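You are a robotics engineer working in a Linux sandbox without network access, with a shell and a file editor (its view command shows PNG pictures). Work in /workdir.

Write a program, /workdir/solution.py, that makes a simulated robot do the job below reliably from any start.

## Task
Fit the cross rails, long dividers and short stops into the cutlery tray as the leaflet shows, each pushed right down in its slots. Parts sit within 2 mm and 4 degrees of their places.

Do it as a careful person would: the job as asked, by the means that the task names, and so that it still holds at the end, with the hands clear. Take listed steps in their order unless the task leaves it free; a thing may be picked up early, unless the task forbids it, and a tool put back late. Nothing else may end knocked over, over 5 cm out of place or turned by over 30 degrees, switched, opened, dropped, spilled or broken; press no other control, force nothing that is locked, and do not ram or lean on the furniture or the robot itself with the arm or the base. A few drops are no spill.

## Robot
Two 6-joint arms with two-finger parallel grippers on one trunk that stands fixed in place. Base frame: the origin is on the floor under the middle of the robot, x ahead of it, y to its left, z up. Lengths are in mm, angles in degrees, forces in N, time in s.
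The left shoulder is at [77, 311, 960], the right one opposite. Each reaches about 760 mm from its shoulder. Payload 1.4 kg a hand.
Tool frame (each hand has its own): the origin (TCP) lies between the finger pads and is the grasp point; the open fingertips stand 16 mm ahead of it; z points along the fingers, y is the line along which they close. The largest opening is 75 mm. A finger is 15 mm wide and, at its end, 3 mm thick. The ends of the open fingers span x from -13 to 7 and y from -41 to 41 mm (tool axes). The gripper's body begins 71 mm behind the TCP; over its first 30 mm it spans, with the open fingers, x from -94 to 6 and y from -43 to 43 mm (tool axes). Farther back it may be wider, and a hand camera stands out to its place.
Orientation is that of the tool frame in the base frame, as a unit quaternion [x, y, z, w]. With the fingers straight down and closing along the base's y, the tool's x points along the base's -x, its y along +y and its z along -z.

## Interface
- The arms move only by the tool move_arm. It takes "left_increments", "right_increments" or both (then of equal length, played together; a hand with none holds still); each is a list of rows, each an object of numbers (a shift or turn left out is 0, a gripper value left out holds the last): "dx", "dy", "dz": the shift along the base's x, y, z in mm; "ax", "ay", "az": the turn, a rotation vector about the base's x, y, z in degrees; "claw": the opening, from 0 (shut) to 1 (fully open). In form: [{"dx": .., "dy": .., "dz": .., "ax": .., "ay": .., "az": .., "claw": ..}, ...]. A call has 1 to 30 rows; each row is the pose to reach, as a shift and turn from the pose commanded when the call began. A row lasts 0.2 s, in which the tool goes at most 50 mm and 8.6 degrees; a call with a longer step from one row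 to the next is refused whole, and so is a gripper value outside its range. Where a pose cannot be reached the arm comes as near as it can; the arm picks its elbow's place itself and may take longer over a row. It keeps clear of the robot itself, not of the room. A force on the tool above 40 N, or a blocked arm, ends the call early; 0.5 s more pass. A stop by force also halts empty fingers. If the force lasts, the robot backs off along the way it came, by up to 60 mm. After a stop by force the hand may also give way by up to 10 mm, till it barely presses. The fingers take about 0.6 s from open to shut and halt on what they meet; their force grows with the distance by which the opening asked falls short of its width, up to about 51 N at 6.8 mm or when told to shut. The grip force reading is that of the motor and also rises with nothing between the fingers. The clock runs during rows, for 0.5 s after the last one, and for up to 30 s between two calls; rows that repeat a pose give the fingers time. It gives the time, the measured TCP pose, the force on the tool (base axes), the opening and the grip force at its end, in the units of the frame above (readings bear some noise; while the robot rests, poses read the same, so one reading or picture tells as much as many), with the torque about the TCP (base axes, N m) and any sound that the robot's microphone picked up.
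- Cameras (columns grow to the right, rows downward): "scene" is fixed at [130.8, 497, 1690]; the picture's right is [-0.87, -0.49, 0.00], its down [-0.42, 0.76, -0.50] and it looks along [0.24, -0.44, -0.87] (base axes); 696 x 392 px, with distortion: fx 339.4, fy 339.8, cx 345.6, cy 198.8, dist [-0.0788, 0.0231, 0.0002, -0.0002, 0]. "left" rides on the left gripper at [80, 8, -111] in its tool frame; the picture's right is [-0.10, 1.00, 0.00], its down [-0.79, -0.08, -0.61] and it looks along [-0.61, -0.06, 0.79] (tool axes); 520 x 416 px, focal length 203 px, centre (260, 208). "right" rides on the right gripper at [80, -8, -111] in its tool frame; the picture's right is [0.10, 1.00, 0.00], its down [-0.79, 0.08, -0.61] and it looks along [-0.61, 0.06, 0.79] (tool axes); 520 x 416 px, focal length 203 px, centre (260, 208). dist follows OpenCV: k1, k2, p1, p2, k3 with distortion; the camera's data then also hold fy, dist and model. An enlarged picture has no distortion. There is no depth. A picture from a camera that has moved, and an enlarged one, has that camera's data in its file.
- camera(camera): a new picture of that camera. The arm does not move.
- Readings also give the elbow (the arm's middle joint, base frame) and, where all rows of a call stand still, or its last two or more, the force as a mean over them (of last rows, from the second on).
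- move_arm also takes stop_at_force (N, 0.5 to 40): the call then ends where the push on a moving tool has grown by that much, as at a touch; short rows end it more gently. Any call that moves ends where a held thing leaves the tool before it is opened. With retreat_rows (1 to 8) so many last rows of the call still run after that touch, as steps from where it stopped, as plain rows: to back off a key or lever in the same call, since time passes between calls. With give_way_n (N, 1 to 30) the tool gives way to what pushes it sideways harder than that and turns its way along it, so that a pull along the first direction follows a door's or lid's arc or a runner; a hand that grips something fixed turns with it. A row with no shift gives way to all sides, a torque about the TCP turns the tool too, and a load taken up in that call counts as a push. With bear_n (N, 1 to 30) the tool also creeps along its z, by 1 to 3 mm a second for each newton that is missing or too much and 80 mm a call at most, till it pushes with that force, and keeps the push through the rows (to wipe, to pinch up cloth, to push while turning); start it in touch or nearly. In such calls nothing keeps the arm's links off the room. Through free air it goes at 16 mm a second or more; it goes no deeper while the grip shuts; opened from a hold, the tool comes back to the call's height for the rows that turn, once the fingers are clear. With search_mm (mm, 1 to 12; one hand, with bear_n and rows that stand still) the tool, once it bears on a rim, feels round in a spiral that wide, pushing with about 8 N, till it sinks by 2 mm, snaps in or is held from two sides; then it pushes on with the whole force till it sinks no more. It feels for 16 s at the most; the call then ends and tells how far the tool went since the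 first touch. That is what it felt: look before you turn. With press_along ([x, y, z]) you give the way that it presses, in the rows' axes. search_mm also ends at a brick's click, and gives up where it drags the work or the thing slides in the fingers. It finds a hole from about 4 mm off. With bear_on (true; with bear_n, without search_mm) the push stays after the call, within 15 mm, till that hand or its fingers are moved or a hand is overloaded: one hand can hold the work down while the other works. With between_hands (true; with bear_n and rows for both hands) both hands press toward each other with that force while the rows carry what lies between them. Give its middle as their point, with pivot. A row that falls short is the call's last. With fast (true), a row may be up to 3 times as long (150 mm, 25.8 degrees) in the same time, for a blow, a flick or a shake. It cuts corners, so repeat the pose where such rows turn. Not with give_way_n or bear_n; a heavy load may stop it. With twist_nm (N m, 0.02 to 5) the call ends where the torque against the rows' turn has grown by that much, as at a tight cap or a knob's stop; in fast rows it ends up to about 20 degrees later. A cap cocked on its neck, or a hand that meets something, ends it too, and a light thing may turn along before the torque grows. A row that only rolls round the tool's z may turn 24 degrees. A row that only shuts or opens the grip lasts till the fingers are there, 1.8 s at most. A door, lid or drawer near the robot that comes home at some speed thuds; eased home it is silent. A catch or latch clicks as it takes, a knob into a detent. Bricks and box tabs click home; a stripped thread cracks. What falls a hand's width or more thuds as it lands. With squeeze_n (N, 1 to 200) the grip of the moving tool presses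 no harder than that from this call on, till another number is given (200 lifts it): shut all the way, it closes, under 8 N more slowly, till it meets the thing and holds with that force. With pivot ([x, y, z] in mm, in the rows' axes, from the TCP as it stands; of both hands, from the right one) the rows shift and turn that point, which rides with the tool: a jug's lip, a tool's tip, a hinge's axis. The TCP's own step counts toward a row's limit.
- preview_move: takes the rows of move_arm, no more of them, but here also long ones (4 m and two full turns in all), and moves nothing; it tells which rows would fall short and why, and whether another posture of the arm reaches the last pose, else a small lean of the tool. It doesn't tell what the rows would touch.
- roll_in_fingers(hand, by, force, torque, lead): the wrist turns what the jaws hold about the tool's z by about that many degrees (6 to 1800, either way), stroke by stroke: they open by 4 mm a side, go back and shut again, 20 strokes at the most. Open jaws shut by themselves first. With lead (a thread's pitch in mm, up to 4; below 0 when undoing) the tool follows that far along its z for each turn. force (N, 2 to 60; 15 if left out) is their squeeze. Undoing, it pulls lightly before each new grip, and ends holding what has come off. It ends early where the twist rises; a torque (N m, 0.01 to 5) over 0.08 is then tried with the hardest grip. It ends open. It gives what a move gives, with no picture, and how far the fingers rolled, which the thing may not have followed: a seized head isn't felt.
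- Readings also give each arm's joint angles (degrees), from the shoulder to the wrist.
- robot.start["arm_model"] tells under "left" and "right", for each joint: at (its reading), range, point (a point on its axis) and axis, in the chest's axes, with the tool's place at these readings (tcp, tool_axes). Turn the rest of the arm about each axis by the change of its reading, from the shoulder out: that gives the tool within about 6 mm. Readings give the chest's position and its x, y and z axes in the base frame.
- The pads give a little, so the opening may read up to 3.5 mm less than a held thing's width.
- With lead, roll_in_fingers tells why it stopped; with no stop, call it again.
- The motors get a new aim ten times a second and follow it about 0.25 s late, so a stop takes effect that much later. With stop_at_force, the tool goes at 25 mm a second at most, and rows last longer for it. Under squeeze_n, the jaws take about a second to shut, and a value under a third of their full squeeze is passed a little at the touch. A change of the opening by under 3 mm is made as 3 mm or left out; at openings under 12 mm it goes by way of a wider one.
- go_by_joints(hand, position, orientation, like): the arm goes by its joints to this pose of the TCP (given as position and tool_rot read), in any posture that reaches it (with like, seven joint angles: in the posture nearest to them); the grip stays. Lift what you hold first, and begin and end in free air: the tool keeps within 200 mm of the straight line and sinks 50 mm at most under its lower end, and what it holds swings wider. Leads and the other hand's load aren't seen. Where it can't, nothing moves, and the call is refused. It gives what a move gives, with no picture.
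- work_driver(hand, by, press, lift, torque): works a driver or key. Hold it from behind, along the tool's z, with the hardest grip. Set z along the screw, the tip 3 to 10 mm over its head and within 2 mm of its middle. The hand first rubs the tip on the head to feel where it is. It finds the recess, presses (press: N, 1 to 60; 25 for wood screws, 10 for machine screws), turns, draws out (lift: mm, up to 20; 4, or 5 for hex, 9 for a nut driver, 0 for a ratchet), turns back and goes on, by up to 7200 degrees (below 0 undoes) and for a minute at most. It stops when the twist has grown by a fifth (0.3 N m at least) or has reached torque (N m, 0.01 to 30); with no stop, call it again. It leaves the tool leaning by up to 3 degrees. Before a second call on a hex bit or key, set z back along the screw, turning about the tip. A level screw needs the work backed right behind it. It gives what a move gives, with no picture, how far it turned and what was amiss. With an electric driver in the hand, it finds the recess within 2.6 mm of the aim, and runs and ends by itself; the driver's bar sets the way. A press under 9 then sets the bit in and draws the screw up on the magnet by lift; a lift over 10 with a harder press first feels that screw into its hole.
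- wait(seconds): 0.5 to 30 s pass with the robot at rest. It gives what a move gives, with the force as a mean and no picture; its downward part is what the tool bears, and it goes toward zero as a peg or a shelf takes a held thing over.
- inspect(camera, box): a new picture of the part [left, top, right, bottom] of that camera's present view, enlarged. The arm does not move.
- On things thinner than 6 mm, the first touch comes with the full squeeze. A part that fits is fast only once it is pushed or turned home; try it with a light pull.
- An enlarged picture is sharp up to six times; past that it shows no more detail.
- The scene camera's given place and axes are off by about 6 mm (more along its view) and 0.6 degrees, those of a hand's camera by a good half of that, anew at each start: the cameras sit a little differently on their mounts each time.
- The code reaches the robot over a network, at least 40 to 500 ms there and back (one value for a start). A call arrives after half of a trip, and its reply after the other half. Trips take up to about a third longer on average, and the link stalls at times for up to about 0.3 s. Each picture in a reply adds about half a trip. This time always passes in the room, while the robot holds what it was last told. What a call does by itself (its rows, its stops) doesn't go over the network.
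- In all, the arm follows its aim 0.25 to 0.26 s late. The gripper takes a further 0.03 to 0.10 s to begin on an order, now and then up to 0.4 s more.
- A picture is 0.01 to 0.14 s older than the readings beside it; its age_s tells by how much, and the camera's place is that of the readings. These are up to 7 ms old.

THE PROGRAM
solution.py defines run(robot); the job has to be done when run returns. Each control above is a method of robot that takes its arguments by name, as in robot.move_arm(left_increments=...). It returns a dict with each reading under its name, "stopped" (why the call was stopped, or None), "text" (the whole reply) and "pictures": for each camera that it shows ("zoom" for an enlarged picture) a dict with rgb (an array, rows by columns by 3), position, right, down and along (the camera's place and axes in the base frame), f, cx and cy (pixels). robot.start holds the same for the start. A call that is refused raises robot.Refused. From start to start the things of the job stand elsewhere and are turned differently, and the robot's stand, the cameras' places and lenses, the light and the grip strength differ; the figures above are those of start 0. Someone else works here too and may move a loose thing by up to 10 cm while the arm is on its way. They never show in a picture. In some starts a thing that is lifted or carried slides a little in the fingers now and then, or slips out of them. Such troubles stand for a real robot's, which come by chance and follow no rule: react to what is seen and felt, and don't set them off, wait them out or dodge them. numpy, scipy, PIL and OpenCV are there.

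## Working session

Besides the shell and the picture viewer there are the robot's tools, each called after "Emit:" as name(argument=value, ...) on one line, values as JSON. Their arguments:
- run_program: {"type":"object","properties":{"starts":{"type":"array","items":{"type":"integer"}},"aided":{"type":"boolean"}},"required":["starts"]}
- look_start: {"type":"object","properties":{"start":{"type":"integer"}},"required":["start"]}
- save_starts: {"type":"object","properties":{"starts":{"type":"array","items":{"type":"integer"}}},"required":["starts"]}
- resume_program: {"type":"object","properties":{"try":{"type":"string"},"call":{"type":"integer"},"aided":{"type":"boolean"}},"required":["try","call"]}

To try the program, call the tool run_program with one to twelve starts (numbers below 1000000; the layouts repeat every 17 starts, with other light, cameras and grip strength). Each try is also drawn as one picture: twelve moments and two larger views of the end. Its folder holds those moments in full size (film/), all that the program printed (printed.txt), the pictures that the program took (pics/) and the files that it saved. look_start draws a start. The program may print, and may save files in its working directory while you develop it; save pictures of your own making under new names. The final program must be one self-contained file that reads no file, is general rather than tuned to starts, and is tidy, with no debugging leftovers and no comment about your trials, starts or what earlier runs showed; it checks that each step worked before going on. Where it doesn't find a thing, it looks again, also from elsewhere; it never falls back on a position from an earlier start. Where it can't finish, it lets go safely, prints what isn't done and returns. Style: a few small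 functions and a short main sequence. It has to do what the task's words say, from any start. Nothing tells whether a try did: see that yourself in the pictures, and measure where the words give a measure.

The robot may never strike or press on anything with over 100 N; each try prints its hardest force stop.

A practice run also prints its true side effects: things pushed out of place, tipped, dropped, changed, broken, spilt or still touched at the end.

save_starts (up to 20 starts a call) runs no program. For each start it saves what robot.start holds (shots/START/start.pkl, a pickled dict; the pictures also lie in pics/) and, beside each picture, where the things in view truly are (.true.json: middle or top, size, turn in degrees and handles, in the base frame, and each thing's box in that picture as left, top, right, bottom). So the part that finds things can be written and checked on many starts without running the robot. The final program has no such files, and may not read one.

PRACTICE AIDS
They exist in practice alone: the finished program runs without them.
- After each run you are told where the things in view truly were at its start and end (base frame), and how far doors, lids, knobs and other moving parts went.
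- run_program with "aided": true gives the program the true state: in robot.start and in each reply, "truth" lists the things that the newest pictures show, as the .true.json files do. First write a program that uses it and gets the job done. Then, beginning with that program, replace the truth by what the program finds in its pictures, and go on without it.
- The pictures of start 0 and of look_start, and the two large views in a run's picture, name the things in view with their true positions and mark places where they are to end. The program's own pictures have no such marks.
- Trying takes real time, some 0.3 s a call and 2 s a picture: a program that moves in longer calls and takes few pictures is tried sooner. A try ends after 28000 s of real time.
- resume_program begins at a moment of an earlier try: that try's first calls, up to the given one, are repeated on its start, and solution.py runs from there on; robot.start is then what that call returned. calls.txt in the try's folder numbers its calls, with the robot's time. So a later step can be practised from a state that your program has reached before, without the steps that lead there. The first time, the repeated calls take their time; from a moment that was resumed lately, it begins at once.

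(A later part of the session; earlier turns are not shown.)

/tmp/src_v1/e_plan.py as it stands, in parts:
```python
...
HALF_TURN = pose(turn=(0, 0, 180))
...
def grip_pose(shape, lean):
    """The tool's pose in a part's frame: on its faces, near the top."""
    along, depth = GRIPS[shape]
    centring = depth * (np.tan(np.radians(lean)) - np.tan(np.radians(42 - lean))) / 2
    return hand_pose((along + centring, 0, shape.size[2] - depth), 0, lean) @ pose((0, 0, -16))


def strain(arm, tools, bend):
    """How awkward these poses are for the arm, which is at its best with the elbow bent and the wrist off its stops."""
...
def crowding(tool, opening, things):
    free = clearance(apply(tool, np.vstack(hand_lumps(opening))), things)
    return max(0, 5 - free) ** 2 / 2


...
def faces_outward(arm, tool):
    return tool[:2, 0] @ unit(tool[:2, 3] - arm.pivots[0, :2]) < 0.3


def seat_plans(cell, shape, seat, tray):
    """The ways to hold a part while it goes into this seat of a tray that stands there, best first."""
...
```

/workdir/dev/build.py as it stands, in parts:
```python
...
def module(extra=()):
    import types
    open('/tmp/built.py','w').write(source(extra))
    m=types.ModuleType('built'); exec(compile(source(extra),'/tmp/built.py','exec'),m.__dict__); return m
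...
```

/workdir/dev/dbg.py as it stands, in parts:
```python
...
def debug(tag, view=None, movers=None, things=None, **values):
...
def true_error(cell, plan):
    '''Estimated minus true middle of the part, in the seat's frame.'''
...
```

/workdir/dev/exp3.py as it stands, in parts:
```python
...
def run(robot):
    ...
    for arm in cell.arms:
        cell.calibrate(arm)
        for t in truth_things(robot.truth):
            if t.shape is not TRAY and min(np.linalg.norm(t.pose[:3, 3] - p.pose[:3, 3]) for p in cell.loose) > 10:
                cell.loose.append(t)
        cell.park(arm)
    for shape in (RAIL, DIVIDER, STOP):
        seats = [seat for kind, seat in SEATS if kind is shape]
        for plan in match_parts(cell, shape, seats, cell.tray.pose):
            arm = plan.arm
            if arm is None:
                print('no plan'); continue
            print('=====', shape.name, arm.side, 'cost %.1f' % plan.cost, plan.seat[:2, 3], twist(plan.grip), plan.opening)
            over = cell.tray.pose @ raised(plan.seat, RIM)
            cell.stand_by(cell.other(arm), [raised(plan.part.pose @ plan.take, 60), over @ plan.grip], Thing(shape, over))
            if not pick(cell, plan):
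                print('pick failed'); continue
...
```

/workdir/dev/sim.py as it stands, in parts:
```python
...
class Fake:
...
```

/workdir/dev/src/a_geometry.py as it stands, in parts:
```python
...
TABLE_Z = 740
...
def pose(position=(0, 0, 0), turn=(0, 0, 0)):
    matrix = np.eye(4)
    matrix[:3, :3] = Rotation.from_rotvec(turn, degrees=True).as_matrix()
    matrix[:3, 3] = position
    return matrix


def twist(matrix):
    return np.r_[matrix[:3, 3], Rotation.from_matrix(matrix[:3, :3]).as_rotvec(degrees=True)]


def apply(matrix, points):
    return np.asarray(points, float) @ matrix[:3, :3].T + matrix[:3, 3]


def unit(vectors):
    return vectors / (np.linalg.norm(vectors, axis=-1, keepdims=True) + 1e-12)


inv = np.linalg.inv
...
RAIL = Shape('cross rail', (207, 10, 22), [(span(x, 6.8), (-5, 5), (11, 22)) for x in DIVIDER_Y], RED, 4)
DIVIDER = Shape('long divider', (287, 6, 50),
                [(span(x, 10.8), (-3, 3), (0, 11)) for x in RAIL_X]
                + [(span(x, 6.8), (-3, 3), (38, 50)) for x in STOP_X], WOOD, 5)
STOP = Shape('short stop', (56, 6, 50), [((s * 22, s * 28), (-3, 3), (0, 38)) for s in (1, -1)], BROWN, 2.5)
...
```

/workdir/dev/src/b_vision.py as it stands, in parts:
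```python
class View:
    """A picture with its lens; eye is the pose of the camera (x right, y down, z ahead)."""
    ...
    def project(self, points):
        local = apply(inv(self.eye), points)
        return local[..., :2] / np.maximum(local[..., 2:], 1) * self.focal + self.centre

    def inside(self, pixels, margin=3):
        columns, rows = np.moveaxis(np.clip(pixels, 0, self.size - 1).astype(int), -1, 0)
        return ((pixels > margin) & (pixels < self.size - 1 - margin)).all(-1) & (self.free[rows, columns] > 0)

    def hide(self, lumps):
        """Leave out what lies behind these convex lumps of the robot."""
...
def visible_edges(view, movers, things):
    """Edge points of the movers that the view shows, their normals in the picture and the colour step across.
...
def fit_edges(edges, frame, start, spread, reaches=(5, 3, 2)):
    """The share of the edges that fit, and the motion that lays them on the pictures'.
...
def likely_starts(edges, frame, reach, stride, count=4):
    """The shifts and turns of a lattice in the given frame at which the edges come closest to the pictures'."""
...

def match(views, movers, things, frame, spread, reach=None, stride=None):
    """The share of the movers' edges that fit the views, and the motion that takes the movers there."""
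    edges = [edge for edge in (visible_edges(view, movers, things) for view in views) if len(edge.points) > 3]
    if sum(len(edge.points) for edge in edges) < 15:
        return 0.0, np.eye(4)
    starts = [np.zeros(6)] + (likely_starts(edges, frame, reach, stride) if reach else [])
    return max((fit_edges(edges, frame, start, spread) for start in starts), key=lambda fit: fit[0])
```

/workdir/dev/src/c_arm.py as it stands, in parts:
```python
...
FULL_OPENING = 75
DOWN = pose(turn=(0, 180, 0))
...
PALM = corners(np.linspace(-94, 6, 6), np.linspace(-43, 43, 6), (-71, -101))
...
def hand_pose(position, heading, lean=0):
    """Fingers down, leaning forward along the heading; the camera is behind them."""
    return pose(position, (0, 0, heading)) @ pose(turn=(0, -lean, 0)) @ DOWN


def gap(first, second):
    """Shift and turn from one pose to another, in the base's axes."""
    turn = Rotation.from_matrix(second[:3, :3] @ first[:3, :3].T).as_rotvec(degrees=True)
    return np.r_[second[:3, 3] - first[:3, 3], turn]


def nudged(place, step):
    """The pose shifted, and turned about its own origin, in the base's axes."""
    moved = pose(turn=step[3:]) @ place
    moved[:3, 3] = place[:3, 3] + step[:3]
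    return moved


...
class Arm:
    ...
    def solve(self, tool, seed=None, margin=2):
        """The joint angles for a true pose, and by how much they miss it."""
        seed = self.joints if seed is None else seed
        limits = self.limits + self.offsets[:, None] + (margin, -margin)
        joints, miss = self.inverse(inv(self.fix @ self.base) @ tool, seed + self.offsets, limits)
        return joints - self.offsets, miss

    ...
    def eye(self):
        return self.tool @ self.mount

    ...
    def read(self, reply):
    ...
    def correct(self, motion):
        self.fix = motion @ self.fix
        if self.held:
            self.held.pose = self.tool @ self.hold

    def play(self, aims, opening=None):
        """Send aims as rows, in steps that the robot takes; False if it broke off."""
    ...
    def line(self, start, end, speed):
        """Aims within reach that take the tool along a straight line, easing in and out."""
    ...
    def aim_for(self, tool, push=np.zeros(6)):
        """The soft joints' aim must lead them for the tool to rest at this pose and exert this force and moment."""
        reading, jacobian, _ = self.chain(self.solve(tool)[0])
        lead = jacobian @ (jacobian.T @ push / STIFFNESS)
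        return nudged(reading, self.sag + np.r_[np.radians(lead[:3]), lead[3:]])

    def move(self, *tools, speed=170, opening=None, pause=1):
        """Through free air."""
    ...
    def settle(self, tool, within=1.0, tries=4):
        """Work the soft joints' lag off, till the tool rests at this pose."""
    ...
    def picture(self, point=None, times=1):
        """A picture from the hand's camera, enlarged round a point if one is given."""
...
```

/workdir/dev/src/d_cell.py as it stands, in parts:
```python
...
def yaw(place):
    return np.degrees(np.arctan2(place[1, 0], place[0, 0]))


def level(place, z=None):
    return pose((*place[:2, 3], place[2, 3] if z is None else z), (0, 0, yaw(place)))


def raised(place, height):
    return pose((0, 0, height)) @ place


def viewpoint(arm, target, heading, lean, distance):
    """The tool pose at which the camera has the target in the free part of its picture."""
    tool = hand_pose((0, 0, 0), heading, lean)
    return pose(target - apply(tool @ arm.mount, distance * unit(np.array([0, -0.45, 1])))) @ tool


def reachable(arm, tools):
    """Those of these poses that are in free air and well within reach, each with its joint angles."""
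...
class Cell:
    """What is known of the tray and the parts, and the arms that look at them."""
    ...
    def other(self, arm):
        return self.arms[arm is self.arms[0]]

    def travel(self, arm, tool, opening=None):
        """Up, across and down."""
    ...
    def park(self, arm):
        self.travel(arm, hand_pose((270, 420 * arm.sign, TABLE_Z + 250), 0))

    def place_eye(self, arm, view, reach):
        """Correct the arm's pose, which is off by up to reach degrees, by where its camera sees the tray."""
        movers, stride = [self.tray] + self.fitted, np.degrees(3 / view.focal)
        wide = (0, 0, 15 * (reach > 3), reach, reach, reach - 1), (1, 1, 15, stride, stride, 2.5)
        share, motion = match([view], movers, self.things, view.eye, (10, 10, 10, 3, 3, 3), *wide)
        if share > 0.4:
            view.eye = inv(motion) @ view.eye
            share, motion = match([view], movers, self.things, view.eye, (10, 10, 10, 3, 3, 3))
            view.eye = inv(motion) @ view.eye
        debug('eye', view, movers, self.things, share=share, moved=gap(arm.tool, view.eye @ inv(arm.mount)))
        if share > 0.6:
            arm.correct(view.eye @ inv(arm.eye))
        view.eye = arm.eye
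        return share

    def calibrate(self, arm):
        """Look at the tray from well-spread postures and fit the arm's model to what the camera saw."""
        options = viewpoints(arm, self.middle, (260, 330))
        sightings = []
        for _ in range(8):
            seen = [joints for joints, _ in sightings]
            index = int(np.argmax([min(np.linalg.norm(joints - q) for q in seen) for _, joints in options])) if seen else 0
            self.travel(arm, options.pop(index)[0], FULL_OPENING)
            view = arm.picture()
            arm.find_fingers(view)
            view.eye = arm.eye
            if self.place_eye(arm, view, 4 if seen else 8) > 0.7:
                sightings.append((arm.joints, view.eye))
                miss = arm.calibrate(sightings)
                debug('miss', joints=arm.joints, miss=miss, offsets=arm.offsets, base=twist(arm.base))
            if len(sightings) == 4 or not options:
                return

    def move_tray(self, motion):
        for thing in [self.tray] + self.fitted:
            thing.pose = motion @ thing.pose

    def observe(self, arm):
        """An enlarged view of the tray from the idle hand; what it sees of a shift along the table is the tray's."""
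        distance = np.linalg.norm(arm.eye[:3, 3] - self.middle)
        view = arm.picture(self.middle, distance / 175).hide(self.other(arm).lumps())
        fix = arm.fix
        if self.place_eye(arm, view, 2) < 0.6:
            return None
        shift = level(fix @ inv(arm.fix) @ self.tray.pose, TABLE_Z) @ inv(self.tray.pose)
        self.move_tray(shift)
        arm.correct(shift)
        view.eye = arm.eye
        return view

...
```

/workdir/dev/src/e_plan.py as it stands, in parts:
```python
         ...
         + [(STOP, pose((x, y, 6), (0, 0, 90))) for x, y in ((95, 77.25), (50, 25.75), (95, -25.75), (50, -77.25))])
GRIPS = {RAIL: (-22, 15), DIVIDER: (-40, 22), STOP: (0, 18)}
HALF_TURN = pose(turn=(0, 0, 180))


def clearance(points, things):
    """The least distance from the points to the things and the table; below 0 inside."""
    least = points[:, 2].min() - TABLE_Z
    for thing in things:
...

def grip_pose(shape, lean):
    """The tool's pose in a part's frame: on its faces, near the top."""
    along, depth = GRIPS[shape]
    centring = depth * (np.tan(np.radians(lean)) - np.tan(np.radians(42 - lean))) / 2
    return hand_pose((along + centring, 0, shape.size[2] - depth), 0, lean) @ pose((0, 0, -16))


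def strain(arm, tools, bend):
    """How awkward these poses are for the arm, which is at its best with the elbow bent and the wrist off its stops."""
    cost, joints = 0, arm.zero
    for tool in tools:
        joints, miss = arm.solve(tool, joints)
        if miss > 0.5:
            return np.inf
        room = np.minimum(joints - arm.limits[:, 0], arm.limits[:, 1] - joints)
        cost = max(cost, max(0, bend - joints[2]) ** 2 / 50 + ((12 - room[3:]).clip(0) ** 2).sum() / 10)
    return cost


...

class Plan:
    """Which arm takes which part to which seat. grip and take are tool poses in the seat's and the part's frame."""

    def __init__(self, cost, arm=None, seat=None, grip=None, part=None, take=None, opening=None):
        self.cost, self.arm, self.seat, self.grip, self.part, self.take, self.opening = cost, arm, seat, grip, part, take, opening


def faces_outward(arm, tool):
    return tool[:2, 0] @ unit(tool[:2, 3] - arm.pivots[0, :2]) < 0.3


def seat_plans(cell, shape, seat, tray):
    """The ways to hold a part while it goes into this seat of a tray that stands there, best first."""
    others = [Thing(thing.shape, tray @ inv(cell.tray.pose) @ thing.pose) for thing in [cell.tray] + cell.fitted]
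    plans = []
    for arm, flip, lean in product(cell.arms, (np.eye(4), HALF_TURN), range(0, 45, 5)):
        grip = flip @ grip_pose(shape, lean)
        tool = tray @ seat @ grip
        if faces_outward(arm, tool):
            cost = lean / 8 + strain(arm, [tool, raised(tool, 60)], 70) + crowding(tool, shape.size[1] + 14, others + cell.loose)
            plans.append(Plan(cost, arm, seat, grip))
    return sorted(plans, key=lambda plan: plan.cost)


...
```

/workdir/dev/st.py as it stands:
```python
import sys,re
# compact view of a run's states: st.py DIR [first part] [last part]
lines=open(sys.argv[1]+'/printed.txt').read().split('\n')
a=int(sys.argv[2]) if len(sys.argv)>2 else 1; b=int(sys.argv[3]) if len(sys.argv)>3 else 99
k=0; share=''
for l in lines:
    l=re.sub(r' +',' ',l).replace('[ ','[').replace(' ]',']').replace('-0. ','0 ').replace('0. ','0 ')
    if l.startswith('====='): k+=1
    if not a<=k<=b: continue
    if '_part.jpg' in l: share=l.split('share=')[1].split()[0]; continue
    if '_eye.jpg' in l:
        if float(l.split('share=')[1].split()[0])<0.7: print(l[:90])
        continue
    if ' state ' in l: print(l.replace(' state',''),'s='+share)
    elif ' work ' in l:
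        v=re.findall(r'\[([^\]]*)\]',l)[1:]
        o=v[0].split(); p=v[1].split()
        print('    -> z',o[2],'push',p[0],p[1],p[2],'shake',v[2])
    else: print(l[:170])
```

```bash
cd /workdir/runs; python3 ../dev/st.py 011_start5 1 5 | sed -e 's/ roll=[^ ]*//' | cut -c1-150
```

```text
===== cross rail right cost 0.0 [-90 0.] [-28.8 0 23. 0 180 0.] 32.0
[20] post tool=[314.9 269.6 1019.] heading=-60.0 joints=[-12.7 -15.2 114.3 65.3 46. -64.5] cost=5.94 options=27
[28] shut miss=[-0.2 -0.1 0.6 0 0.1 0.1] w=9.1
[33] x=-2.37 y=[-2.5 -5.5] h=[74. 73.3] F=[-0.8 -1.1 -0.5] slip=[-0.1 0 0.7 -0.3 0.4 -0.1] err=[-0.3 0.1 -0.3 0.] s=0.64
[37] x=1.51 y=[-0.4 -0.4] h=[53.7 53.8] F=[0.5 0.2 0.3] slip=[-0.1 -0.1 -0.4 -0.5 0.3 -0.] err=[-0.5 -0.4 -0.2 1.] s=0.65
    -> z 50 push 0 0 -3. shake 0 0 0
[41] x=1.28 y=[0 -0.] h=[47.7 48.5] F=[-0.5 -2. 1.4] slip=[0.3 -0.1 -0.2 -0.3 -0.4 -0.] err=[0.2 0 -0.9 1.] s=0.64
    -> z 47. push -1.5 0 -4. shake 0 1. 207.
[45] x=-0.76 y=[-0.4 -0.5] h=[35. 36.3] F=[-1. -0.5 -1.] slip=[-0.3 0 0.4 -0.1 -0.2 0.1] err=[0.2 -0.3 0.7 1.] s=0.56
    -> z 23. push 0 0 -3 shake 0 0 0
[48] x=-0.01 y=[0.5 -0.4] h=[13.9 16.4] F=[-1.6 -1. 0.4] slip=[0.7 -0.1 -0.5 0 -0.5 -0.2] err=[0.9 0 -0.9 2.] s=0.58
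    -> z 0 push 0 0 -3 shake 0 0 0
[51] x=-0.12 y=[0.4 -0.5] h=[-0.8 0.3] F=[0.4 0.9 4.6] slip=[-0.1 -0.1 0.1 0 0.2 0.] err=[0.8 -0.1 -1.2 2.] s=0.72
    -> z 0 push 0 0 -8 shake 0 0 0
[54] x=-0.08 y=[0.4 -0.3] h=[-0.8 0.3] F=[-0.6 -2.8 7.2] slip=[0.1 0.1 0 0 -0.1 0.] err=[0.9 -0.1 -1.2 2.] s=0.69
RESULT True
===== cross rail right cost 2.6 [-10 0.] [-27.8 0 22. 0 160 0.] 32.0
[57] post tool=[393.4 233.1 982.3] heading=-75.0 joints=[-4.3 7.6 100.7 62.4 44. -73.3] cost=5.22 options=27
[65] shut miss=[0.7 0.4 0.6 0.1 0.1 -0.] w=9.1
[70] x=-8.03 y=[-2.4 -5.2] h=[74.6 75.4] F=[-1.1 -0.5 0.1] slip=[0.2 0.4 0.5 0.3 -0.3 0.2] err=[0.9 0.2 -1. 0.] s=0.72
[77] x=3.91 y=[1.2 0.9] h=[50.6 55.5] F=[0.8 1. -0.9] slip=[1.7 0.6 -0.3 0.5 -1.3 0.] err=[1.6 -0.1 -1. 0.] s=0.73
[81] x=2.24 y=[-0.1 -0.1] h=[53.7 56.3] F=[-0.6 -1. 0.] slip=[1.2 0.4 -0.3 0.5 -0.9 0.] err=[3.1 0.8 -1. 2.] s=0.71
[84] x=-1.29 y=[-0.1 -0.6] h=[58.8 51.6] F=[-0.8 -1.1 -0.3] slip=[-2.6 -0.3 0.5 0.5 1.9 -0.2] err=[1.1 0.5 -0.8 3.] s=0.79
    -> z 50 push 0 0 -3. shake 0 0 0
[88] x=-0.46 y=[0.8 0.7] h=[42.8 36.7] F=[-2.1 -2.3 -1.5] slip=[-0.7 0 0.2 0.4 0.6 -0.1] err=[-0.1 -0.3 -0.2 2.] s=0.81
    -> z 23. push 0 0 -3 shake 0 0 0
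[91] x=-0.65 y=[0.2 0.2] h=[19.4 14.4] F=[0.2 -0.5 1.3] slip=[-0.2 -0.1 -0.1 0 0.2 -0.1] err=[-0.4 0.2 -0.1 2.] s=0.72
    -> z 0 push 0 0 -3 shake 0 0 0
[94] x=0.13 y=[0.4 0.] h=[0.9 -0.3] F=[-0.2 0.5 2.] slip=[0.1 -0.1 0.2 0 -0.2 -0.1] err=[0.2 0.2 -0.7 2.] s=0.73
    -> z 0 push 0 0 -8 shake 0 0 0
[97] x=0.28 y=[0.2 -0.] h=[0.2 -0.2] F=[-0.2 -1.3 7.9] slip=[0 -0.1 -0.1 -0.1 -0.1 0.] err=[0.3 0.1 -1. 2.] s=0.73
RESULT True
===== long divider right cost 4.0 [0 51.5] [-44. 0 41.9 0 150 0.] 28.0
[100] post tool=[311.3 265.9 1019.] heading=-60.0 joints=[-12.6 -15.1 113.9 66. 45.7 -64.2] cost=8.82 options=26
[108] shut miss=[0.7 -0.6 0.4 -0.1 -0.2 -0.] w=5.2
[113] x=-5.23 y=[-6.5 -7.6] h=[73.1 71.1] F=[-0.3 -2.1 -1.] slip=[-2.2 -0.1 1.5 -0.4 0.4 -0.1] err=[-0.1 0.5 0.1 0.] s=0.85
[120] x=1.07 y=[-1.2 -1.5] h=[54.2 54.1] F=[-0.7 -0.3 -0.4] slip=[0.1 -0.4 0.1 -0.5 0 0.1] err=[0.1 -0.5 0.1 0.] s=0.84
[127] x=0.63 y=[1.2 2.8] h=[55.8 55.9] F=[-0.4 1.5 -1.6] slip=[0.1 -0.1 -0.1 -0.2 0 0.1] err=[0.6 -0.5 -0.1 1.] s=0.8
[133] x=0.67 y=[0.3 0.9] h=[53.4 53.2] F=[0.9 3.1 -0.5] slip=[0.1 0 0 -0.1 0 0.] err=[0.7 0.1 -0.7 1.] s=0.81
    -> z 50 push 0 0 -3. shake 0 0 0
[137] x=-1.94 y=[-1.3 -1.1] h=[48. 44.] F=[-0.3 -1. 0.5] slip=[0 0.1 0 0 0 0.] err=[0.4 0.4 0 1.] s=0.81
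    -> z 23. push 0 0 -3 shake 0 0 0
[140] x=-1.82 y=[-0.7 -0.3] h=[17.5 13.3] F=[-0.2 -1. -0.5] slip=[0.2 0.1 -0.3 0.2 0 0.] err=[0.6 -0.1 -0.6 2.] s=0.83
    -> z 0 push 0 0 -3 shake 0 0 0
[143] x=-0.19 y=[-0.3 0.3] h=[-0.1 0.4] F=[1. 0.6 2.7] slip=[0.2 0.3 0.2 0.2 -0.3 0.1] err=[0.8 0.5 -0.9 1.] s=0.86
    -> z 0 push 0 0 -8 shake 0 0 0
[146] x=-0.39 y=[-0.1 0.9] h=[-0.2 0.6] F=[-2.2 -2.1 7.8] slip=[0 0.3 0.3 0.3 -0.4 -0.] err=[0.6 0 -0.8 0.] s=0.85
RESULT True
===== long divider right cost 2.3 [0 0.] [-46.8 0 43.5 0 165. 0.] 28.0
[149] post tool=[313.7 262.9 1016.4] heading=-61.07 joints=[-11.8 -15.8 115. 64.5 45.7 -64.] cost=4.31 options=27
[156] shut miss=[-0.1 0.4 0.3 -0.1 -0.2 0.1] w=5.2
[161] x=-3.73 y=[-4.5 -6.] h=[56.9 59.2] F=[-1.5 -1.4 -0.8] slip=[-5.2 0.3 -14.3 0 -0.6 -0.] err=[0.1 -0.6 0.1 1.] s=0.85
[165] x=1.5 y=[-0.4 -0.8] h=[55.4 53.8] F=[-3.4 -3.8 -1.] slip=[0.1 -0.1 0.1 0 0.1 -0.] err=[0.6 -0.6 -0.4 0.] s=0.89
    -> z 50 push 0 0 -3. shake 0 0 0
[169] x=-1.29 y=[-1.1 -1.] h=[41.9 38.] F=[-2. -0.5 -0.7] slip=[0 -0.2 -0.3 -0.3 -0.1 0.] err=[0.1 -0.7 -0.1 1.] s=0.86
    -> z 23. push 0 0 -3 shake 0 0 0
[172] x=-1.75 y=[-1.6 -1.3] h=[18.4 16.3] F=[0.9 1.5 0.4] slip=[0.2 -0.5 -0.1 -0.6 0 0.] err=[0.4 -0.1 -0.7 0.] s=0.82
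    -> z 0 push 0 0 -3 shake 0 0 0
[175] x=-0.29 y=[-1.4 -0.9] h=[-0.1 0.1] F=[0.5 0.3 3.5] slip=[0.4 0.1 0.1 0 -0.2 0.1] err=[0.7 -0.8 -1.1 0.] s=0.86
    -> z 0 push 0 0 -8 shake 0 0 0
[178] x=-0.18 y=[-1.2 -0.6] h=[-0.2 0.1] F=[0.1 -0.6 6.9] slip=[0.1 0 -0.1 0 0.1 -0.] err=[0.8 -0.7 -1.1 0.] s=0.81
RESULT True
===== long divider right cost 0.8 [0 -51.5] [-48.7 0 43.9 0 175. 0.] 28.0
[181] post tool=[394.1 232.2 982.3] heading=-75.0 joints=[-4.1 7.3 100.9 62. 44.1 -73.] cost=3.46 options=27
[191] shut miss=[0 0 0.8 0 0.1 -0.] w=5.2
[196] x=2.33 y=[-3.8 -7.8] h=[75. 73.6] F=[-1.2 -0.2 -0.6] slip=[1.1 -0.1 -0.1 -0.2 0.5 -0.2] err=[0.5 -0.3 -0.7 0.] s=0.85
[201] x=1.99 y=[-0.6 1.] h=[54.1 55.2] F=[-0.2 0.2 0.4] slip=[0.5 0.2 0.6 0.1 -0.2 0.1] err=[0.9 0.6 0.7 0.] s=0.85
[206] x=1.83 y=[0.2 1.6] h=[55. 55.5] F=[-2.1 -1.4 -2.] slip=[-0.5 0 -0.9 0 0.1 -0.] err=[-0.2 0.4 -0.8 0.] s=0.85
[209] x=1.42 y=[-0.1 1.4] h=[55.6 55.6] F=[-1.5 -0.6 -1.1] slip=[0 0 0 0 0 0.] err=[0.4 0.1 -0.4 0.] s=0.81
    -> z 50 push 0 0 -3. shake 0 0 0
[213] x=-1.14 y=[-0.3 -0.3] h=[47. 43.8] F=[-1.2 -0.2 -0.1] slip=[0 0.1 0.2 0.1 0 -0.] err=[0.1 0.2 -0.6 1.] s=0.82
    -> z 23. push 0 0 -3 shake 0 0 0
[216] x=-1.74 y=[-0.4 -0.8] h=[18.5 15.6] F=[0 -0.2 0.2] slip=[0 -0.2 0 -0.2 0.1 0.1] err=[0.5 0 -0.9 1.] s=0.74
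    -> z 0 push 0 0 -3 shake 0 0 0
[219] x=-0.78 y=[-0.3 -0.5] h=[0.1 0.1] F=[-0.4 -1.3 1.7] slip=[-0.2 0.1 0.3 0 -0.2 0.1] err=[0.2 0.2 -0.9 0.] s=0.81
    -> z 0 push 0 0 -8 shake 0 0 0
[222] x=-0.72 y=[-0.3 -0.5] h=[0.1 0.1] F=[-1.1 0.1 8.2] slip=[0.1 0 0.1 0 -0.1 -0.] err=[0.3 0.2 -0.9 0.] s=0.78
RESULT True
```

```bash
cd /workdir/dev; python3 - <<'E'
p='src/b_vision.py'; s=open(p).read()
a=s.index("def match(")
s=s[:a]+'''def match(views, movers, things, frame, spread, reach=None, stride=None, loyalty=0.05):
    """The share of the movers' edges that fit the views, and the motion that takes the movers there.

    A place that the search of the lattice finds must fit better by loyalty than the one near the present pose."""
    edges = [edge for edge in (visible_edges(view, movers, things) for view in views) if len(edge.points) > 3]
    if sum(len(edge.points) for edge in edges) < 15:
        return 0.0, np.eye(4)
    starts = [np.zeros(6)] + (likely_starts(edges, frame, reach, stride) if reach else [])
    fits = [fit_edges(edges, frame, start, spread) for start in starts]
    return max(fits, key=lambda fit: fit[0] + loyalty * (fit is fits[0]))
'''
open(p,'w').write(s)

p='src/d_cell.py'; s=open(p).read()
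a=s.index("    def place_eye("); b=s.index("    def calibrate(")
s=s[:a]+'''    def place_eye(self, arm, view, doubt):
        """Correct the arm's pose, which is off by up to doubt degrees, by where its camera sees the tray."""
        movers, stride = [self.tray] + self.fitted, np.degrees(3 / view.focal)
        spread = np.array((2, 2, 2, 0.5, 0.5, 0.5)) * doubt
        lattice = (0, 0, 4 * doubt, doubt + 0.5, doubt + 0.5, doubt - 1), (1, 1, 15, stride, stride, 2.5)
        share, motion = match([view], movers, self.things, view.eye, spread, *lattice)
        if share > 0.4:
            view.eye = inv(motion) @ view.eye
            share, motion = match([view], movers, self.things, view.eye, spread)
            view.eye = inv(motion) @ view.eye
        debug('eye', view, movers, self.things, share=share, moved=gap(arm.tool, view.eye @ inv(arm.mount)))
        if share > 0.6:
            arm.correct(view.eye @ inv(arm.eye))
        view.eye = arm.eye
        return share

'''+s[b:]
a=s.index("    def observe(")
s=s[:a]+'''    def observe(self, arm, part):
        """An enlarged view of a part at the tray from the idle hand; a shift along the table counts as the tray's."""
        middle = apply(part.pose, (0, 0, part.shape.size[2] / 3))
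        times = 1.28 * np.linalg.norm(arm.eye[:3, 3] - middle) / (part.shape.size[0] / 2 + 100)
        view = arm.picture(middle, max(1.2, times)).hide(self.other(arm).lumps())
        fix = arm.fix
        if self.place_eye(arm, view, 2) < 0.6:
            return None
        shift = level(fix @ inv(arm.fix) @ self.tray.pose, TABLE_Z) @ inv(self.tray.pose)
        self.move_tray(shift)
        arm.correct(shift)
        view.eye = arm.eye
        return view

    def make_room(self, worker, tools):
        """Park the idle arm if it is near the way of the working one through these poses."""
        idle = self.other(worker)
        tree = cKDTree(np.vstack(idle.lumps()))
        joints = np.linspace(*[worker.solve(tool, worker.zero)[0] for tool in tools], 4)
        if min(tree.query(np.vstack(worker.lumps(q)))[0].min() for q in joints) < 80:
            self.park(idle)

    def stand_by(self, arm, part):
        """Put the idle arm where it is clear of the working one and faces the part."""
        lumps = self.other(arm).lumps()
        tree, points = cKDTree(np.vstack(lumps)), apply(part.pose, part.shape.points)
        target = (points.mean(0) + self.middle) / 2

        def cost(option):
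            tool, joints = option
            view = View(arm.lens, tool @ arm.mount).hide(lumps)
            sight = points.mean(0) - view.eye[:3, 3]
            hidden = 1 - view.inside(view.project(points)).mean()
            end_on = (unit(sight[:2]) @ part.pose[:2, 0]) ** 2
            room = tree.query(np.vstack(arm.lumps(joints)))[0].min()
            beyond = apply(inv(self.tray.pose) @ tool, PALM)[:, 0].max() - 150
            return (8 * hidden + 6 * end_on + max(0, 90 - room) / 5 + max(0, beyond) / 10
                    + np.linalg.norm(sight) / 150 + np.abs(joints - arm.joints).max() / 100)

        options = reachable(arm, [viewpoint(arm, target, -arm.sign * heading, lean, distance)
                                  for heading, lean, distance in product(range(-15, 120, 15), (20, 33, 45), (290, 360, 450))])
        best = min(options + [(arm.tool, arm.joints)], key=cost)
        debug('post', tool=twist(best[0])[:3], heading=yaw(best[0] @ DOWN), joints=best[1], cost=cost(best), options=len(options))
        if np.abs(best[1] - arm.joints).max() > 1:
            self.travel(arm, best[0], FULL_OPENING)

    def see_part(self, part, views, frame, spread, *lattice):
        share, motion = match(views, [part], self.things, frame, spread, *lattice)
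        before = part.pose
        if share > 0.3:
            part.pose = motion @ part.pose
            share, motion = match(views, [part], self.things, frame, np.array(spread) / 3)
        part.pose = motion @ part.pose if share > 0.4 else before
        for view in views:
            debug('part', view, [part], self.things, share=share, moved=twist(inv(frame) @ part.pose @ inv(before) @ frame))
        return share
'''
open(p,'w').write(s)

p='src/e_plan.py'; s=open(p).read()
a=s.index("def grip_pose("); b=s.index("def strain(")
s=s[:a]+'''def grips(shape):
    """The ways to hold a part near its top: by its faces, or a stop by its ears where the arm has to reach far."""
    along, depth = FACE_GRIPS[shape]
    for lean, flip in product(range(0, 50, 5), (np.eye(4), HALF_TURN)):
        centring = depth * (np.tan(np.radians(lean)) - np.tan(np.radians(42 - lean))) / 2
        faces = hand_pose((along + centring, 0, shape.size[2] - depth), 0, lean) @ pose((0, 0, -16))
        yield Grip(flip @ faces, shape.size[1], 0, lean / 8)
        if shape is STOP:
            ears = hand_pose((0, 0, shape.size[2] - EAR_GRIP), 90, lean) @ pose((-3.5, 0, -15.5))
            yield Grip(flip @ ears, shape.size[0], EAR_GRIP, 6 + lean / 8)


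'''+s[b:]
s=s.replace("GRIPS = {RAIL: (-22, 15), DIVIDER: (-40, 22), STOP: (0, 18)}\n","FACE_GRIPS = {RAIL: (-22, 15), DIVIDER: (-40, 22), STOP: (0, 18)}\nEAR_GRIP = 7\n")
a=s.index("class Plan:"); b=s.index("def faces_outward(")
s=s[:a]+s[b:]
s=s.replace("HALF_TURN = pose(turn=(0, 0, 180))\n","""HALF_TURN = pose(turn=(0, 0, 180))

# A grip's pose is the tool's in the part's frame; short is how far above its seat it has to let the part go.
Grip = namedtuple('Grip', 'pose width short cost')
Plan = namedtuple('Plan', 'cost arm seat grip part take opening', defaults=(None,) * 6)
""")
a=s.index("def seat_plans(")
s=s[:a]+'''def seat_plans(cell, shape, seat):
    """The ways to hold a part while it goes into this seat, best first."""
    plans = []
    for arm, grip in product(cell.arms, grips(shape)):
        tool = raised(cell.tray.pose @ seat @ grip.pose, 2 * grip.short)
        if faces_outward(arm, tool):
            cost = grip.cost + strain(arm, [tool, raised(tool, 60)], 70) + crowding(tool, grip.width + 14, cell.things)
            plans.append(Plan(cost, arm, seat, grip))
    return sorted(plans, key=lambda plan: plan.cost)


def best_plan(cell, part, plans):
    """The best of these ways by which the part can also be taken from where it stands."""
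    best = Plan(1000)
    others = [thing for thing in cell.things if thing is not part]
    flips = (np.eye(4),) if part.shape is DIVIDER else (np.eye(4), HALF_TURN)
    for plan, flip in product(plans, flips):
        take = flip @ plan.grip.pose
        tool, cost = part.pose @ take, plan.cost
        if cost < best.cost and faces_outward(plan.arm, tool):
            cost += strain(plan.arm, [tool, raised(tool, 45)], 50)
            if cost < best.cost:
                openings = [min(FULL_OPENING, plan.grip.width + room) for room in (22, 14, 8)]
                penalty, opening = min((crowding(tool, opening, others) + 1.8 * i, opening) for i, opening in enumerate(openings))
                if cost + penalty < best.cost:
                    best = plan._replace(cost=cost + penalty, part=part, take=take, opening=opening)
    return best


def match_parts(cell, shape, seats):
    """Plans for as many of these seats as there are parts, with the least cost in all."""
    parts = [part for part in cell.loose if part.shape is shape]
    ways = [seat_plans(cell, shape, seat) for seat in seats]
    plans = [[best_plan(cell, part, way) for part in parts] for way in ways]
    return [plans[i][j] for i, j in zip(*linear_sum_assignment([[plan.cost for plan in row] for row in plans]))]
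'''
open(p,'w').write(s)
E
cat > src/f_skills.py <<'E'
RIM, EAR_LEDGE = 50, 12


def pick(cell, plan):
    """Take the part and lift it clear; False if it is not where it was or not in the fingers."""
    arm, part = plan.arm, plan.part
    cell.make_room(arm, [raised(part.pose @ plan.take, 60), raised(cell.tray.pose @ plan.seat @ plan.grip.pose, 70)])
    cell.travel(arm, raised(part.pose @ plan.take, 70), FULL_OPENING)
    if cell.see_part(part, [arm.picture()], part.pose, (3, 3, 2, 0.3, 0.3, 1), (12, 9, 0, 0, 0, 2), (2, 1.5, 1, 1, 1, 1)) < 0.4:
        return False
    depth = plan.grip.short or FACE_GRIPS[part.shape][1]
    arm.move(raised(part.pose @ plan.take, depth + 14), speed=100, opening=plan.opening, pause=2)
    if cell.see_part(part, [arm.picture()], part.pose, (2, 3, 1.5, 0.3, 0.3, 1), (4, 3, 0, 0, 0, 0), (2, 1.5, 1, 1, 1, 1)) < 0.4:
        return False
    arm.move(part.pose @ plan.take, speed=60)
    arm.settle(part.pose @ plan.take)
    arm.grip(0)
    debug('shut', miss=twist(inv(arm.tool) @ part.pose @ plan.take), w=arm.opening)
    arm.held, arm.hold = part, inv(arm.tool) @ part.pose @ plan.take @ inv(plan.grip.pose)
    arm.move(raised(arm.tool, 20), speed=50)
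    return True


def offset(cell, plan):
    """Where the part is from its seat: lengthwise, and across and up at its two ends."""
    seen = inv(cell.tray.pose @ plan.seat) @ plan.part.pose
    ends = apply(seen, np.outer((-1, 1), (plan.part.shape.size[0] / 2, 0, 0)))
    return seen[0, 3], ends[:, 1], ends[:, 2]


def both_views(cell, plan, doubt):
    far, own = cell.observe(cell.other(plan.arm), plan.part), plan.arm.picture()
    cell.place_eye(plan.arm, own, doubt)
    return [view for view in (own, far) if view]


def watch(cell, plan, doubt=1):
    """Look at the held part and the tray with both hands' cameras. The part can slide and swivel between the pads."""
    arm, part = plan.arm, plan.part
    hold = arm.hold
    slip = twist(arm.hold @ plan.grip.pose) * (1, 0, 1, 0, 1, 0)
    arm.hold = pose(slip[:3], slip[3:]) @ inv(plan.grip.pose)
    views = both_views(cell, plan, doubt)
    part.pose = arm.tool @ arm.hold
    swivel = np.degrees(2 / np.linalg.norm(apply(arm.hold, part.shape.points)[:, ::2], axis=1).max())
    reach = 4 + 4 * doubt
    cell.see_part(part, views, arm.tool, (0.5 * doubt, 0.5, 0.5 * doubt, 0.25, 0.25 * doubt, 0.25),
                  (reach, 0, reach, 0, swivel * reach / 2, 0), (2, 1, 2, 1, swivel, 1), 0.15)
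    arm.hold = inv(arm.tool) @ part.pose
    along, across, heights = offset(cell, plan)
    debug('state', x=along, y=across, h=heights, F=arm.force, slip=twist(arm.hold @ plan.grip.pose), err=true_error(cell, plan))
    return along, across, heights


def work(cell, plan, place, push, shake=(0, 0, 0), rows=28):
    """Aim the part at a place near its seat and push it, shaking it lengthwise, across and round the upright.

    place, push (force and moment about the middle of the part's foot) and shake are in the seat's frame."""
    arm = plan.arm
    debug('work', offset=twist(place), push=push, shake=shake)
    place = cell.tray.pose @ plan.seat @ place
    tool = place @ inv(arm.hold)
    aims = []
    for phase in np.linspace(0, 2 * np.pi, rows if any(shake) else 1):
        along, across, turn = np.sin(phase * np.array((2, 1, 3))) * shake
        force, moment = np.add(push, (along, across, 0, 0, 0, turn)).reshape(2, 3) @ place[:3, :3].T
        aims.append(arm.aim_for(tool, np.r_[force, moment + np.cross(place[:3, 3] - tool[:3, 3], force)]))
    arm.play(arm.line(arm.aim, aims[0], 40) + aims[1:] + aims[-1:])


def set_down(cell, plan, ledge, shift=0):
    """Line the part up just over a ledge at this height above its seat, and lower it there."""
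    arm = plan.arm
    for _ in range(3):
        tool = cell.tray.pose @ plan.seat @ pose((shift, 0, ledge + 5)) @ inv(arm.hold)
        arm.move(tool, speed=60)
        arm.settle(tool)
        along, across, heights = watch(cell, plan, 2)
        if abs(along - shift) < 1 and np.abs(across).max() < 1 and np.ptp(heights) < 2.5:
            break
    arm.play(arm.line(arm.aim, nudged(arm.aim, (0, 0, ledge - 0.5 - heights.mean(), 0, 0, 0)), 30))


def enter_grooves(cell, plan):
    """Get a long part's near end into its groove, push it home lengthwise, then find the far groove."""
    length, near = plan.part.shape.size[0], np.sign(plan.grip.pose[0, 0])
    set_down(cell, plan, RIM, -1.5 * near)
    work(cell, plan, pose((-1.5 * near, 0, RIM)), (0, 0, -3, 0, 0.3 * length * near, 0))
    for turn in range(6):
        along, across, heights = watch(cell, plan)
        if heights.max() < RIM - 3:
            return True
        if abs(along) > 4 or np.abs(across).max() > 5:
            return False
        force = 1.0 + 0.3 * turn
        if heights.min() > RIM - 2.5:
            work(cell, plan, pose((-1.5 * near, 0, RIM)), (0, 0, -4, 0, 0.4 * length * near, 0), (0, force, 0))
        else:
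            low = (-1, 1)[heights.argmin()]
            dip = pose((0, 0, RIM - 3), (0, low * np.degrees(6 / length), 0))
            work(cell, plan, dip, (1.5 * low, 0, -4, 0, 0, 0), (0, force, force * length))
    return False


def pass_ledge(cell, plan, ledge, shake):
    set_down(cell, plan, ledge)
    work(cell, plan, pose((0, 0, ledge)), (0, 0, -2.5, 0, 0, 0))
    for turn in range(5):
        along, across, heights = watch(cell, plan)
        if heights.mean() < ledge - 2.5:
            return True
        if abs(along) > 4:
            return False
        work(cell, plan, pose((0, 0, ledge)), (0, 0, -3, 0, 0, 0), np.array(shake) * (1 + turn / 4))
    return False


def enter_lane(cell, plan):
    """Get a stop's body between the lane's walls and then its ears into their notches."""
    return pass_ledge(cell, plan, RIM, (1.2, 0, 0)) and pass_ledge(cell, plan, EAR_LEDGE, (0, 1.5, 120))


def sink(cell, plan):
    """Lower the part in its slots, shaking it where it catches."""
    height, stuck = offset(cell, plan)[2].mean(), 0
    while stuck < 5:
        if stuck:
            force = 1.0 + 0.4 * stuck
            work(cell, plan, pose((0, 0, height)), (0, 0, -4, 0, 0, 0), (force, force, 100 * force))
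        else:
            work(cell, plan, pose((0, 0, max(0, height - 24))), (0, 0, -3, 0, 0, 0))
        before, height = height, watch(cell, plan)[2].mean()
        if height < 2.5:
            work(cell, plan, np.eye(4), (0, 0, -8, 0, 0, 0))
            return True
        stuck = stuck + 1 if before - height < (4 if stuck else min(before, 24) - 5) else 0
    return False


def insert(cell, plan):
    arm = plan.arm
    cell.travel(arm, cell.tray.pose @ raised(plan.seat, RIM + 22) @ inv(arm.hold))
    cell.stand_by(cell.other(arm), plan.part)
    watch(cell, plan, 4)
    for _ in range(3):
        if (enter_lane if plan.part.shape is STOP else enter_grooves)(cell, plan) and (plan.grip.short or sink(cell, plan)):
            return True
        arm.move(arm.tool, raised(arm.tool, RIM + 15 - offset(cell, plan)[2].min()), speed=60)
        watch(cell, plan, 3)
    return False


def release(plan):
    arm = plan.arm
    arm.held = None
    arm.play(arm.line(arm.aim, arm.aim_for(arm.tool), 60))
    arm.grip(plan.grip.width + 16)
    arm.move(raised(arm.tool, 55), speed=100, pause=2)


def is_home(cell, plan):
    """Whether both cameras see the part right down in its slots."""
    part, tilt = plan.part, np.degrees(3 / plan.part.shape.size[0])
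    views = both_views(cell, plan, 3)
    part.pose = cell.tray.pose @ plan.seat
    share = cell.see_part(part, views, part.pose, (0.3, 0.3, 1, 0.3, tilt / 3, 0.2), (0, 0, 24, 0, 4 * tilt, 0), (1, 1, 1.5, 1, tilt, 1))
    along, across, heights = offset(cell, plan)
    debug('state', x=along, y=across, h=heights, home=share, err=true_error(cell, plan))
    return share > 0.5 and heights.max() < 1.5


def press(cell, plan):
    """Push the part down with the shut fingertips."""
    arm, part = plan.arm, plan.part
    tool = cell.tray.pose @ plan.seat @ plan.grip.pose
    top = apply(cell.tray.pose @ plan.seat, (0, 0, part.shape.size[2]))
    tool = pose(top - apply(tool, (3.5, 0, 15.5))) @ tool
    over = raised(tool, max(0, offset(cell, plan)[2].max()) + 8)
    arm.move(raised(over, 25), opening=0, pause=4)
    arm.move(over, speed=60)
    arm.settle(over)
    aims = arm.line(arm.aim, arm.aim_for(tool), 30)
    arm.play(aims + arm.line(aims[-1], arm.aim_for(tool, np.array((0, 0, -7, 0, 0, 0))), 40))
    arm.move(tool, raised(tool, 45), speed=100)
    arm.grip(FULL_OPENING)
E
python3 - <<'E'
p='exp3.py'; s=open(p).read()
a=s.index("        for plan in match_parts")
s=s[:a]+'''        for plan in match_parts(cell, shape, seats):
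            arm = plan.arm
            if arm is None:
                print('no plan'); continue
            print('=====', shape.name, arm.side, 'cost %.1f' % plan.cost, plan.seat[:2, 3], 'width', plan.grip.width, 'lean %.0f' % np.degrees(np.arccos(-plan.grip.pose[2, 2])), plan.opening)
            if not pick(cell, plan):
                print('pick failed'); continue
            ok = insert(cell, plan)
            print('RESULT', ok)
            if not ok:
                return
            release(plan)
            if not is_home(cell, plan) or plan.grip.short:
                press(cell, plan)
                print('HOME', is_home(cell, plan))
            cell.loose.remove(plan.part); cell.fitted.append(plan.part); plan.part.pose = cell.tray.pose @ plan.seat
    for arm in cell.arms:
        cell.park(arm)
'''
open(p,'w').write(s)
E
cat > plans.py <<'E'
import sys,time; sys.path.insert(0,'/workdir/dev')
import build,sim,numpy as np
V=build.module(['dbg.py'])
for i in map(int,sys.argv[1:]):
    r=sim.Fake(V,i); cell=V.Cell(r)
    cell.tray=[t for t in r.things if t.shape is V.TRAY][0]; cell.loose=[t for t in r.things if t.shape is not V.TRAY]
    print('start',i,cell.tray.pose[:2,3])
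    for shape in (V.RAIL,V.DIVIDER,V.STOP):
        t=time.time()
        for p in V.match_parts(cell,shape,[s for k,s in V.SEATS if k is shape]):
            if p.arm is None: print('  none'); continue
            q=[p.arm.solve(x,p.arm.zero)[0][2] for x in (p.part.pose@p.take,cell.tray.pose@p.seat@p.grip.pose)]
            print('  ',shape.name,p.arm.side,'cost %.1f'%p.cost,p.seat[:2,3],p.part.pose[:2,3],'w',p.grip.width,'lean %.0f'%np.degrees(np.arccos(-p.grip.pose[2,2])),'open',p.opening,'elbow',np.round(q))
            cell.loose.remove(p.part); p.part.pose=cell.tray.pose@p.seat; cell.fitted.append(p.part)
E
python3 plans.py 0 5 1 13 6 16
```

```text
start 0 [545.  35.]
   cross rail right cost 3.5 [-90.   0.] [ 545. -160.] w 10.0 lean 20 open 32.0 elbow [84. 69.]
   cross rail right cost 14.3 [-10.   0.] [ 545. -120.] w 10.0 lean 45 open 32.0 elbow [110.  59.]
   long divider right cost 7.8 [ 0.  51.5] [ 545. -200.] w 6.0 lean 45 open 28.0 elbow [122.  64.]
   long divider right cost 5.0 [0. 0.] [ 545. -240.] w 6.0 lean 40 open 28.0 elbow [120.  76.]
   long divider right cost 3.8 [  0.  -51.5] [ 545. -280.] w 6.0 lean 30 open 28.0 elbow [110.  77.]
   short stop left cost 12.1 [95.  77.2] [463. 207.] w 56.0 lean 45 open 75 elbow [135.  72.]
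   short stop left cost 11.6 [50.  25.8] [518. 207.] w 56.0 lean 45 open 75 elbow [121.  79.]
   short stop left cost 46.0 [ 95.  -25.8] [573. 207.] w 56.0 lean 45 open 75 elbow [106.  43.]
   short stop left cost 35.3 [ 50.  -77.2] [628. 207.] w 56.0 lean 45 open 75 elbow [88. 47.]
start 5 [445.  35.]
   cross rail right cost 0.0 [-90.   0.] [ 445. -120.] w 10.0 lean 0 open 32.0 elbow [84. 77.]
   cross rail right cost 2.4 [-10.   0.] [ 445. -160.] w 10.0 lean 15 open 32.0 elbow [109.  70.]
   long divider right cost 3.8 [ 0.  51.5] [ 445. -200.] w 6.0 lean 30 open 28.0 elbow [133.  74.]
   long divider right cost 2.1 [0. 0.] [ 445. -240.] w 6.0 lean 15 open 28.0 elbow [119.  73.]
   long divider right cost 0.6 [  0.  -51.5] [ 434. -307.] w 6.0 lean 5 open 28.0 elbow [113.  75.]
   short stop left cost 7.0 [95.  77.2] [528. 207.] w 6.0 lean 40 open 28.0 elbow [73. 66.]
   short stop left cost 3.6 [50.  25.8] [418. 207.] w 6.0 lean 25 open 28.0 elbow [110.  72.]
   short stop left cost 11.0 [ 95.  -25.8] [473. 207.] w 56.0 lean 40 open 75 elbow [127.  78.]
   short stop right cost 4.4 [ 50.  -77.2] [363. 207.] w 6.0 lean 35 open 28.0 elbow [55. 77.]
start 1 [ 345. -165.]
   cross rail right cost 0.0 [-90.   0.] [ 345. -320.] w 10.0 lean 0 open 32.0 elbow [127. 141.]
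   cross rail right cost 0.0 [-10.   0.] [ 345. -360.] w 10.0 lean 0 open 32.0 elbow [125. 123.]
   long divider right cost 0.0 [ 0.  51.5] [ 345. -400.] w 6.0 lean 0 open 28.0 elbow [127. 116.]
   long divider right cost 0.0 [0. 0.] [ 345. -440.] w 6.0 lean 0 open 28.0 elbow [123. 123.]
   long divider right cost 0.0 [  0.  -51.5] [ 385. -504.] w 6.0 lean 0 open 28.0 elbow [104. 128.]
   short stop right cost 0.0 [95.  77.2] [263.   7.] w 6.0 lean 0 open 28.0 elbow [97. 77.]
   short stop right cost 0.0 [50.  25.8] [318.   7.] w 6.0 lean 0 open 28.0 elbow [ 87. 100.]
   short stop right cost 0.0 [ 95.  -25.8] [373.   7.] w 6.0 lean 0 open 28.0 elbow [72. 94.]
   short stop right cost 0.5 [ 50.  -77.2] [428.   7.] w 6.0 lean 0 open 28.0 elbow [ 52. 113.]
start 13 [396. 163.]
   cross rail right cost 3.8 [-90.   0.] [534.  25.] w 10.0 lean 20 open 32.0 elbow [51. 69.]
   cross rail left cost 1.2 [-10.   0.] [506.  53.] w 10.0 lean 5 open 32.0 elbow [ 50. 112.]
   long divider right cost 3.8 [ 0.  51.5] [619. -60.] w 6.0 lean 30 open 28.0 elbow [59. 75.]
   long divider right cost 3.5 [0. 0.] [562.  -3.] w 6.0 lean 25 open 28.0 elbow [65. 72.]
   long divider right cost 3.1 [  0.  -51.5] [590. -32.] w 6.0 lean 25 open 28.0 elbow [58. 75.]
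   short stop left cost 0.0 [95.  77.2] [216. 226.] w 6.0 lean 0 open 28.0 elbow [148. 104.]
   short stop left cost 0.0 [50.  25.8] [255. 265.] w 6.0 lean 0 open 28.0 elbow [143.  99.]
   short stop left cost 0.2 [ 95.  -25.8] [294. 304.] w 6.0 lean 0 open 28.0 elbow [136.  74.]
   short stop left cost 1.2 [ 50.  -77.2] [333. 343.] w 6.0 lean 10 open 28.0 elbow [132.  78.]
start 6 [ 393. -185.]
   cross rail right cost 0.0 [-90.   0.] [ 345. -360.] w 10.0 lean 0 open 32.0 elbow [125. 133.]
   cross rail right cost 3.8 [-10.   0.] [ 345. -320.] w 10.0 lean 0 open 18.0 elbow [127. 114.]
   long divider right cost 0.0 [ 0.  51.5] [ 345. -400.] w 6.0 lean 0 open 28.0 elbow [127. 107.]
   long divider right cost 0.0 [0. 0.] [ 345. -440.] w 6.0 lean 0 open 28.0 elbow [123. 113.]
   long divider right cost 0.0 [  0.  -51.5] [ 353. -507.] w 6.0 lean 0 open 28.0 elbow [111. 117.]
   short stop right cost 2.0 [95.  77.2] [428.   7.] w 6.0 lean 15 open 28.0 elbow [73. 74.]
   short stop right cost 0.0 [50.  25.8] [318.   7.] w 6.0 lean 0 open 28.0 elbow [87. 89.]
   short stop right cost 0.0 [ 95.  -25.8] [373.   7.] w 6.0 lean 0 open 28.0 elbow [72. 80.]
   short stop right cost 0.0 [ 50.  -77.2] [263.   7.] w 6.0 lean 0 open 28.0 elbow [ 97. 100.]
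start 16 [445.  35.]
   cross rail right cost 20.5 [-90.   0.] [496. -96.] w 10.0 lean 0 open 18.0 elbow [59. 76.]
   cross rail right cost 2.4 [-10.   0.] [ 445. -160.] w 10.0 lean 15 open 32.0 elbow [109.  70.]
   long divider right cost 3.8 [ 0.  51.5] [ 445. -200.] w 6.0 lean 30 open 28.0 elbow [132.  74.]
   long divider right cost 2.1 [0. 0.] [ 445. -240.] w 6.0 lean 15 open 28.0 elbow [119.  73.]
   long divider right cost 0.6 [  0.  -51.5] [ 445. -280.] w 6.0 lean 5 open 28.0 elbow [109.  75.]
   short stop left cost 7.0 [95.  77.2] [528. 207.] w 6.0 lean 40 open 28.0 elbow [72. 66.]
   short stop left cost 3.6 [50.  25.8] [418. 207.] w 6.0 lean 25 open 28.0 elbow [110.  72.]
   short stop left cost 11.0 [ 95.  -25.8] [473. 207.] w 56.0 lean 40 open 75 elbow [127.  78.]
   short stop right cost 4.4 [ 50.  -77.2] [363. 207.] w 6.0 lean 35 open 28.0 elbow [55. 76.]
```

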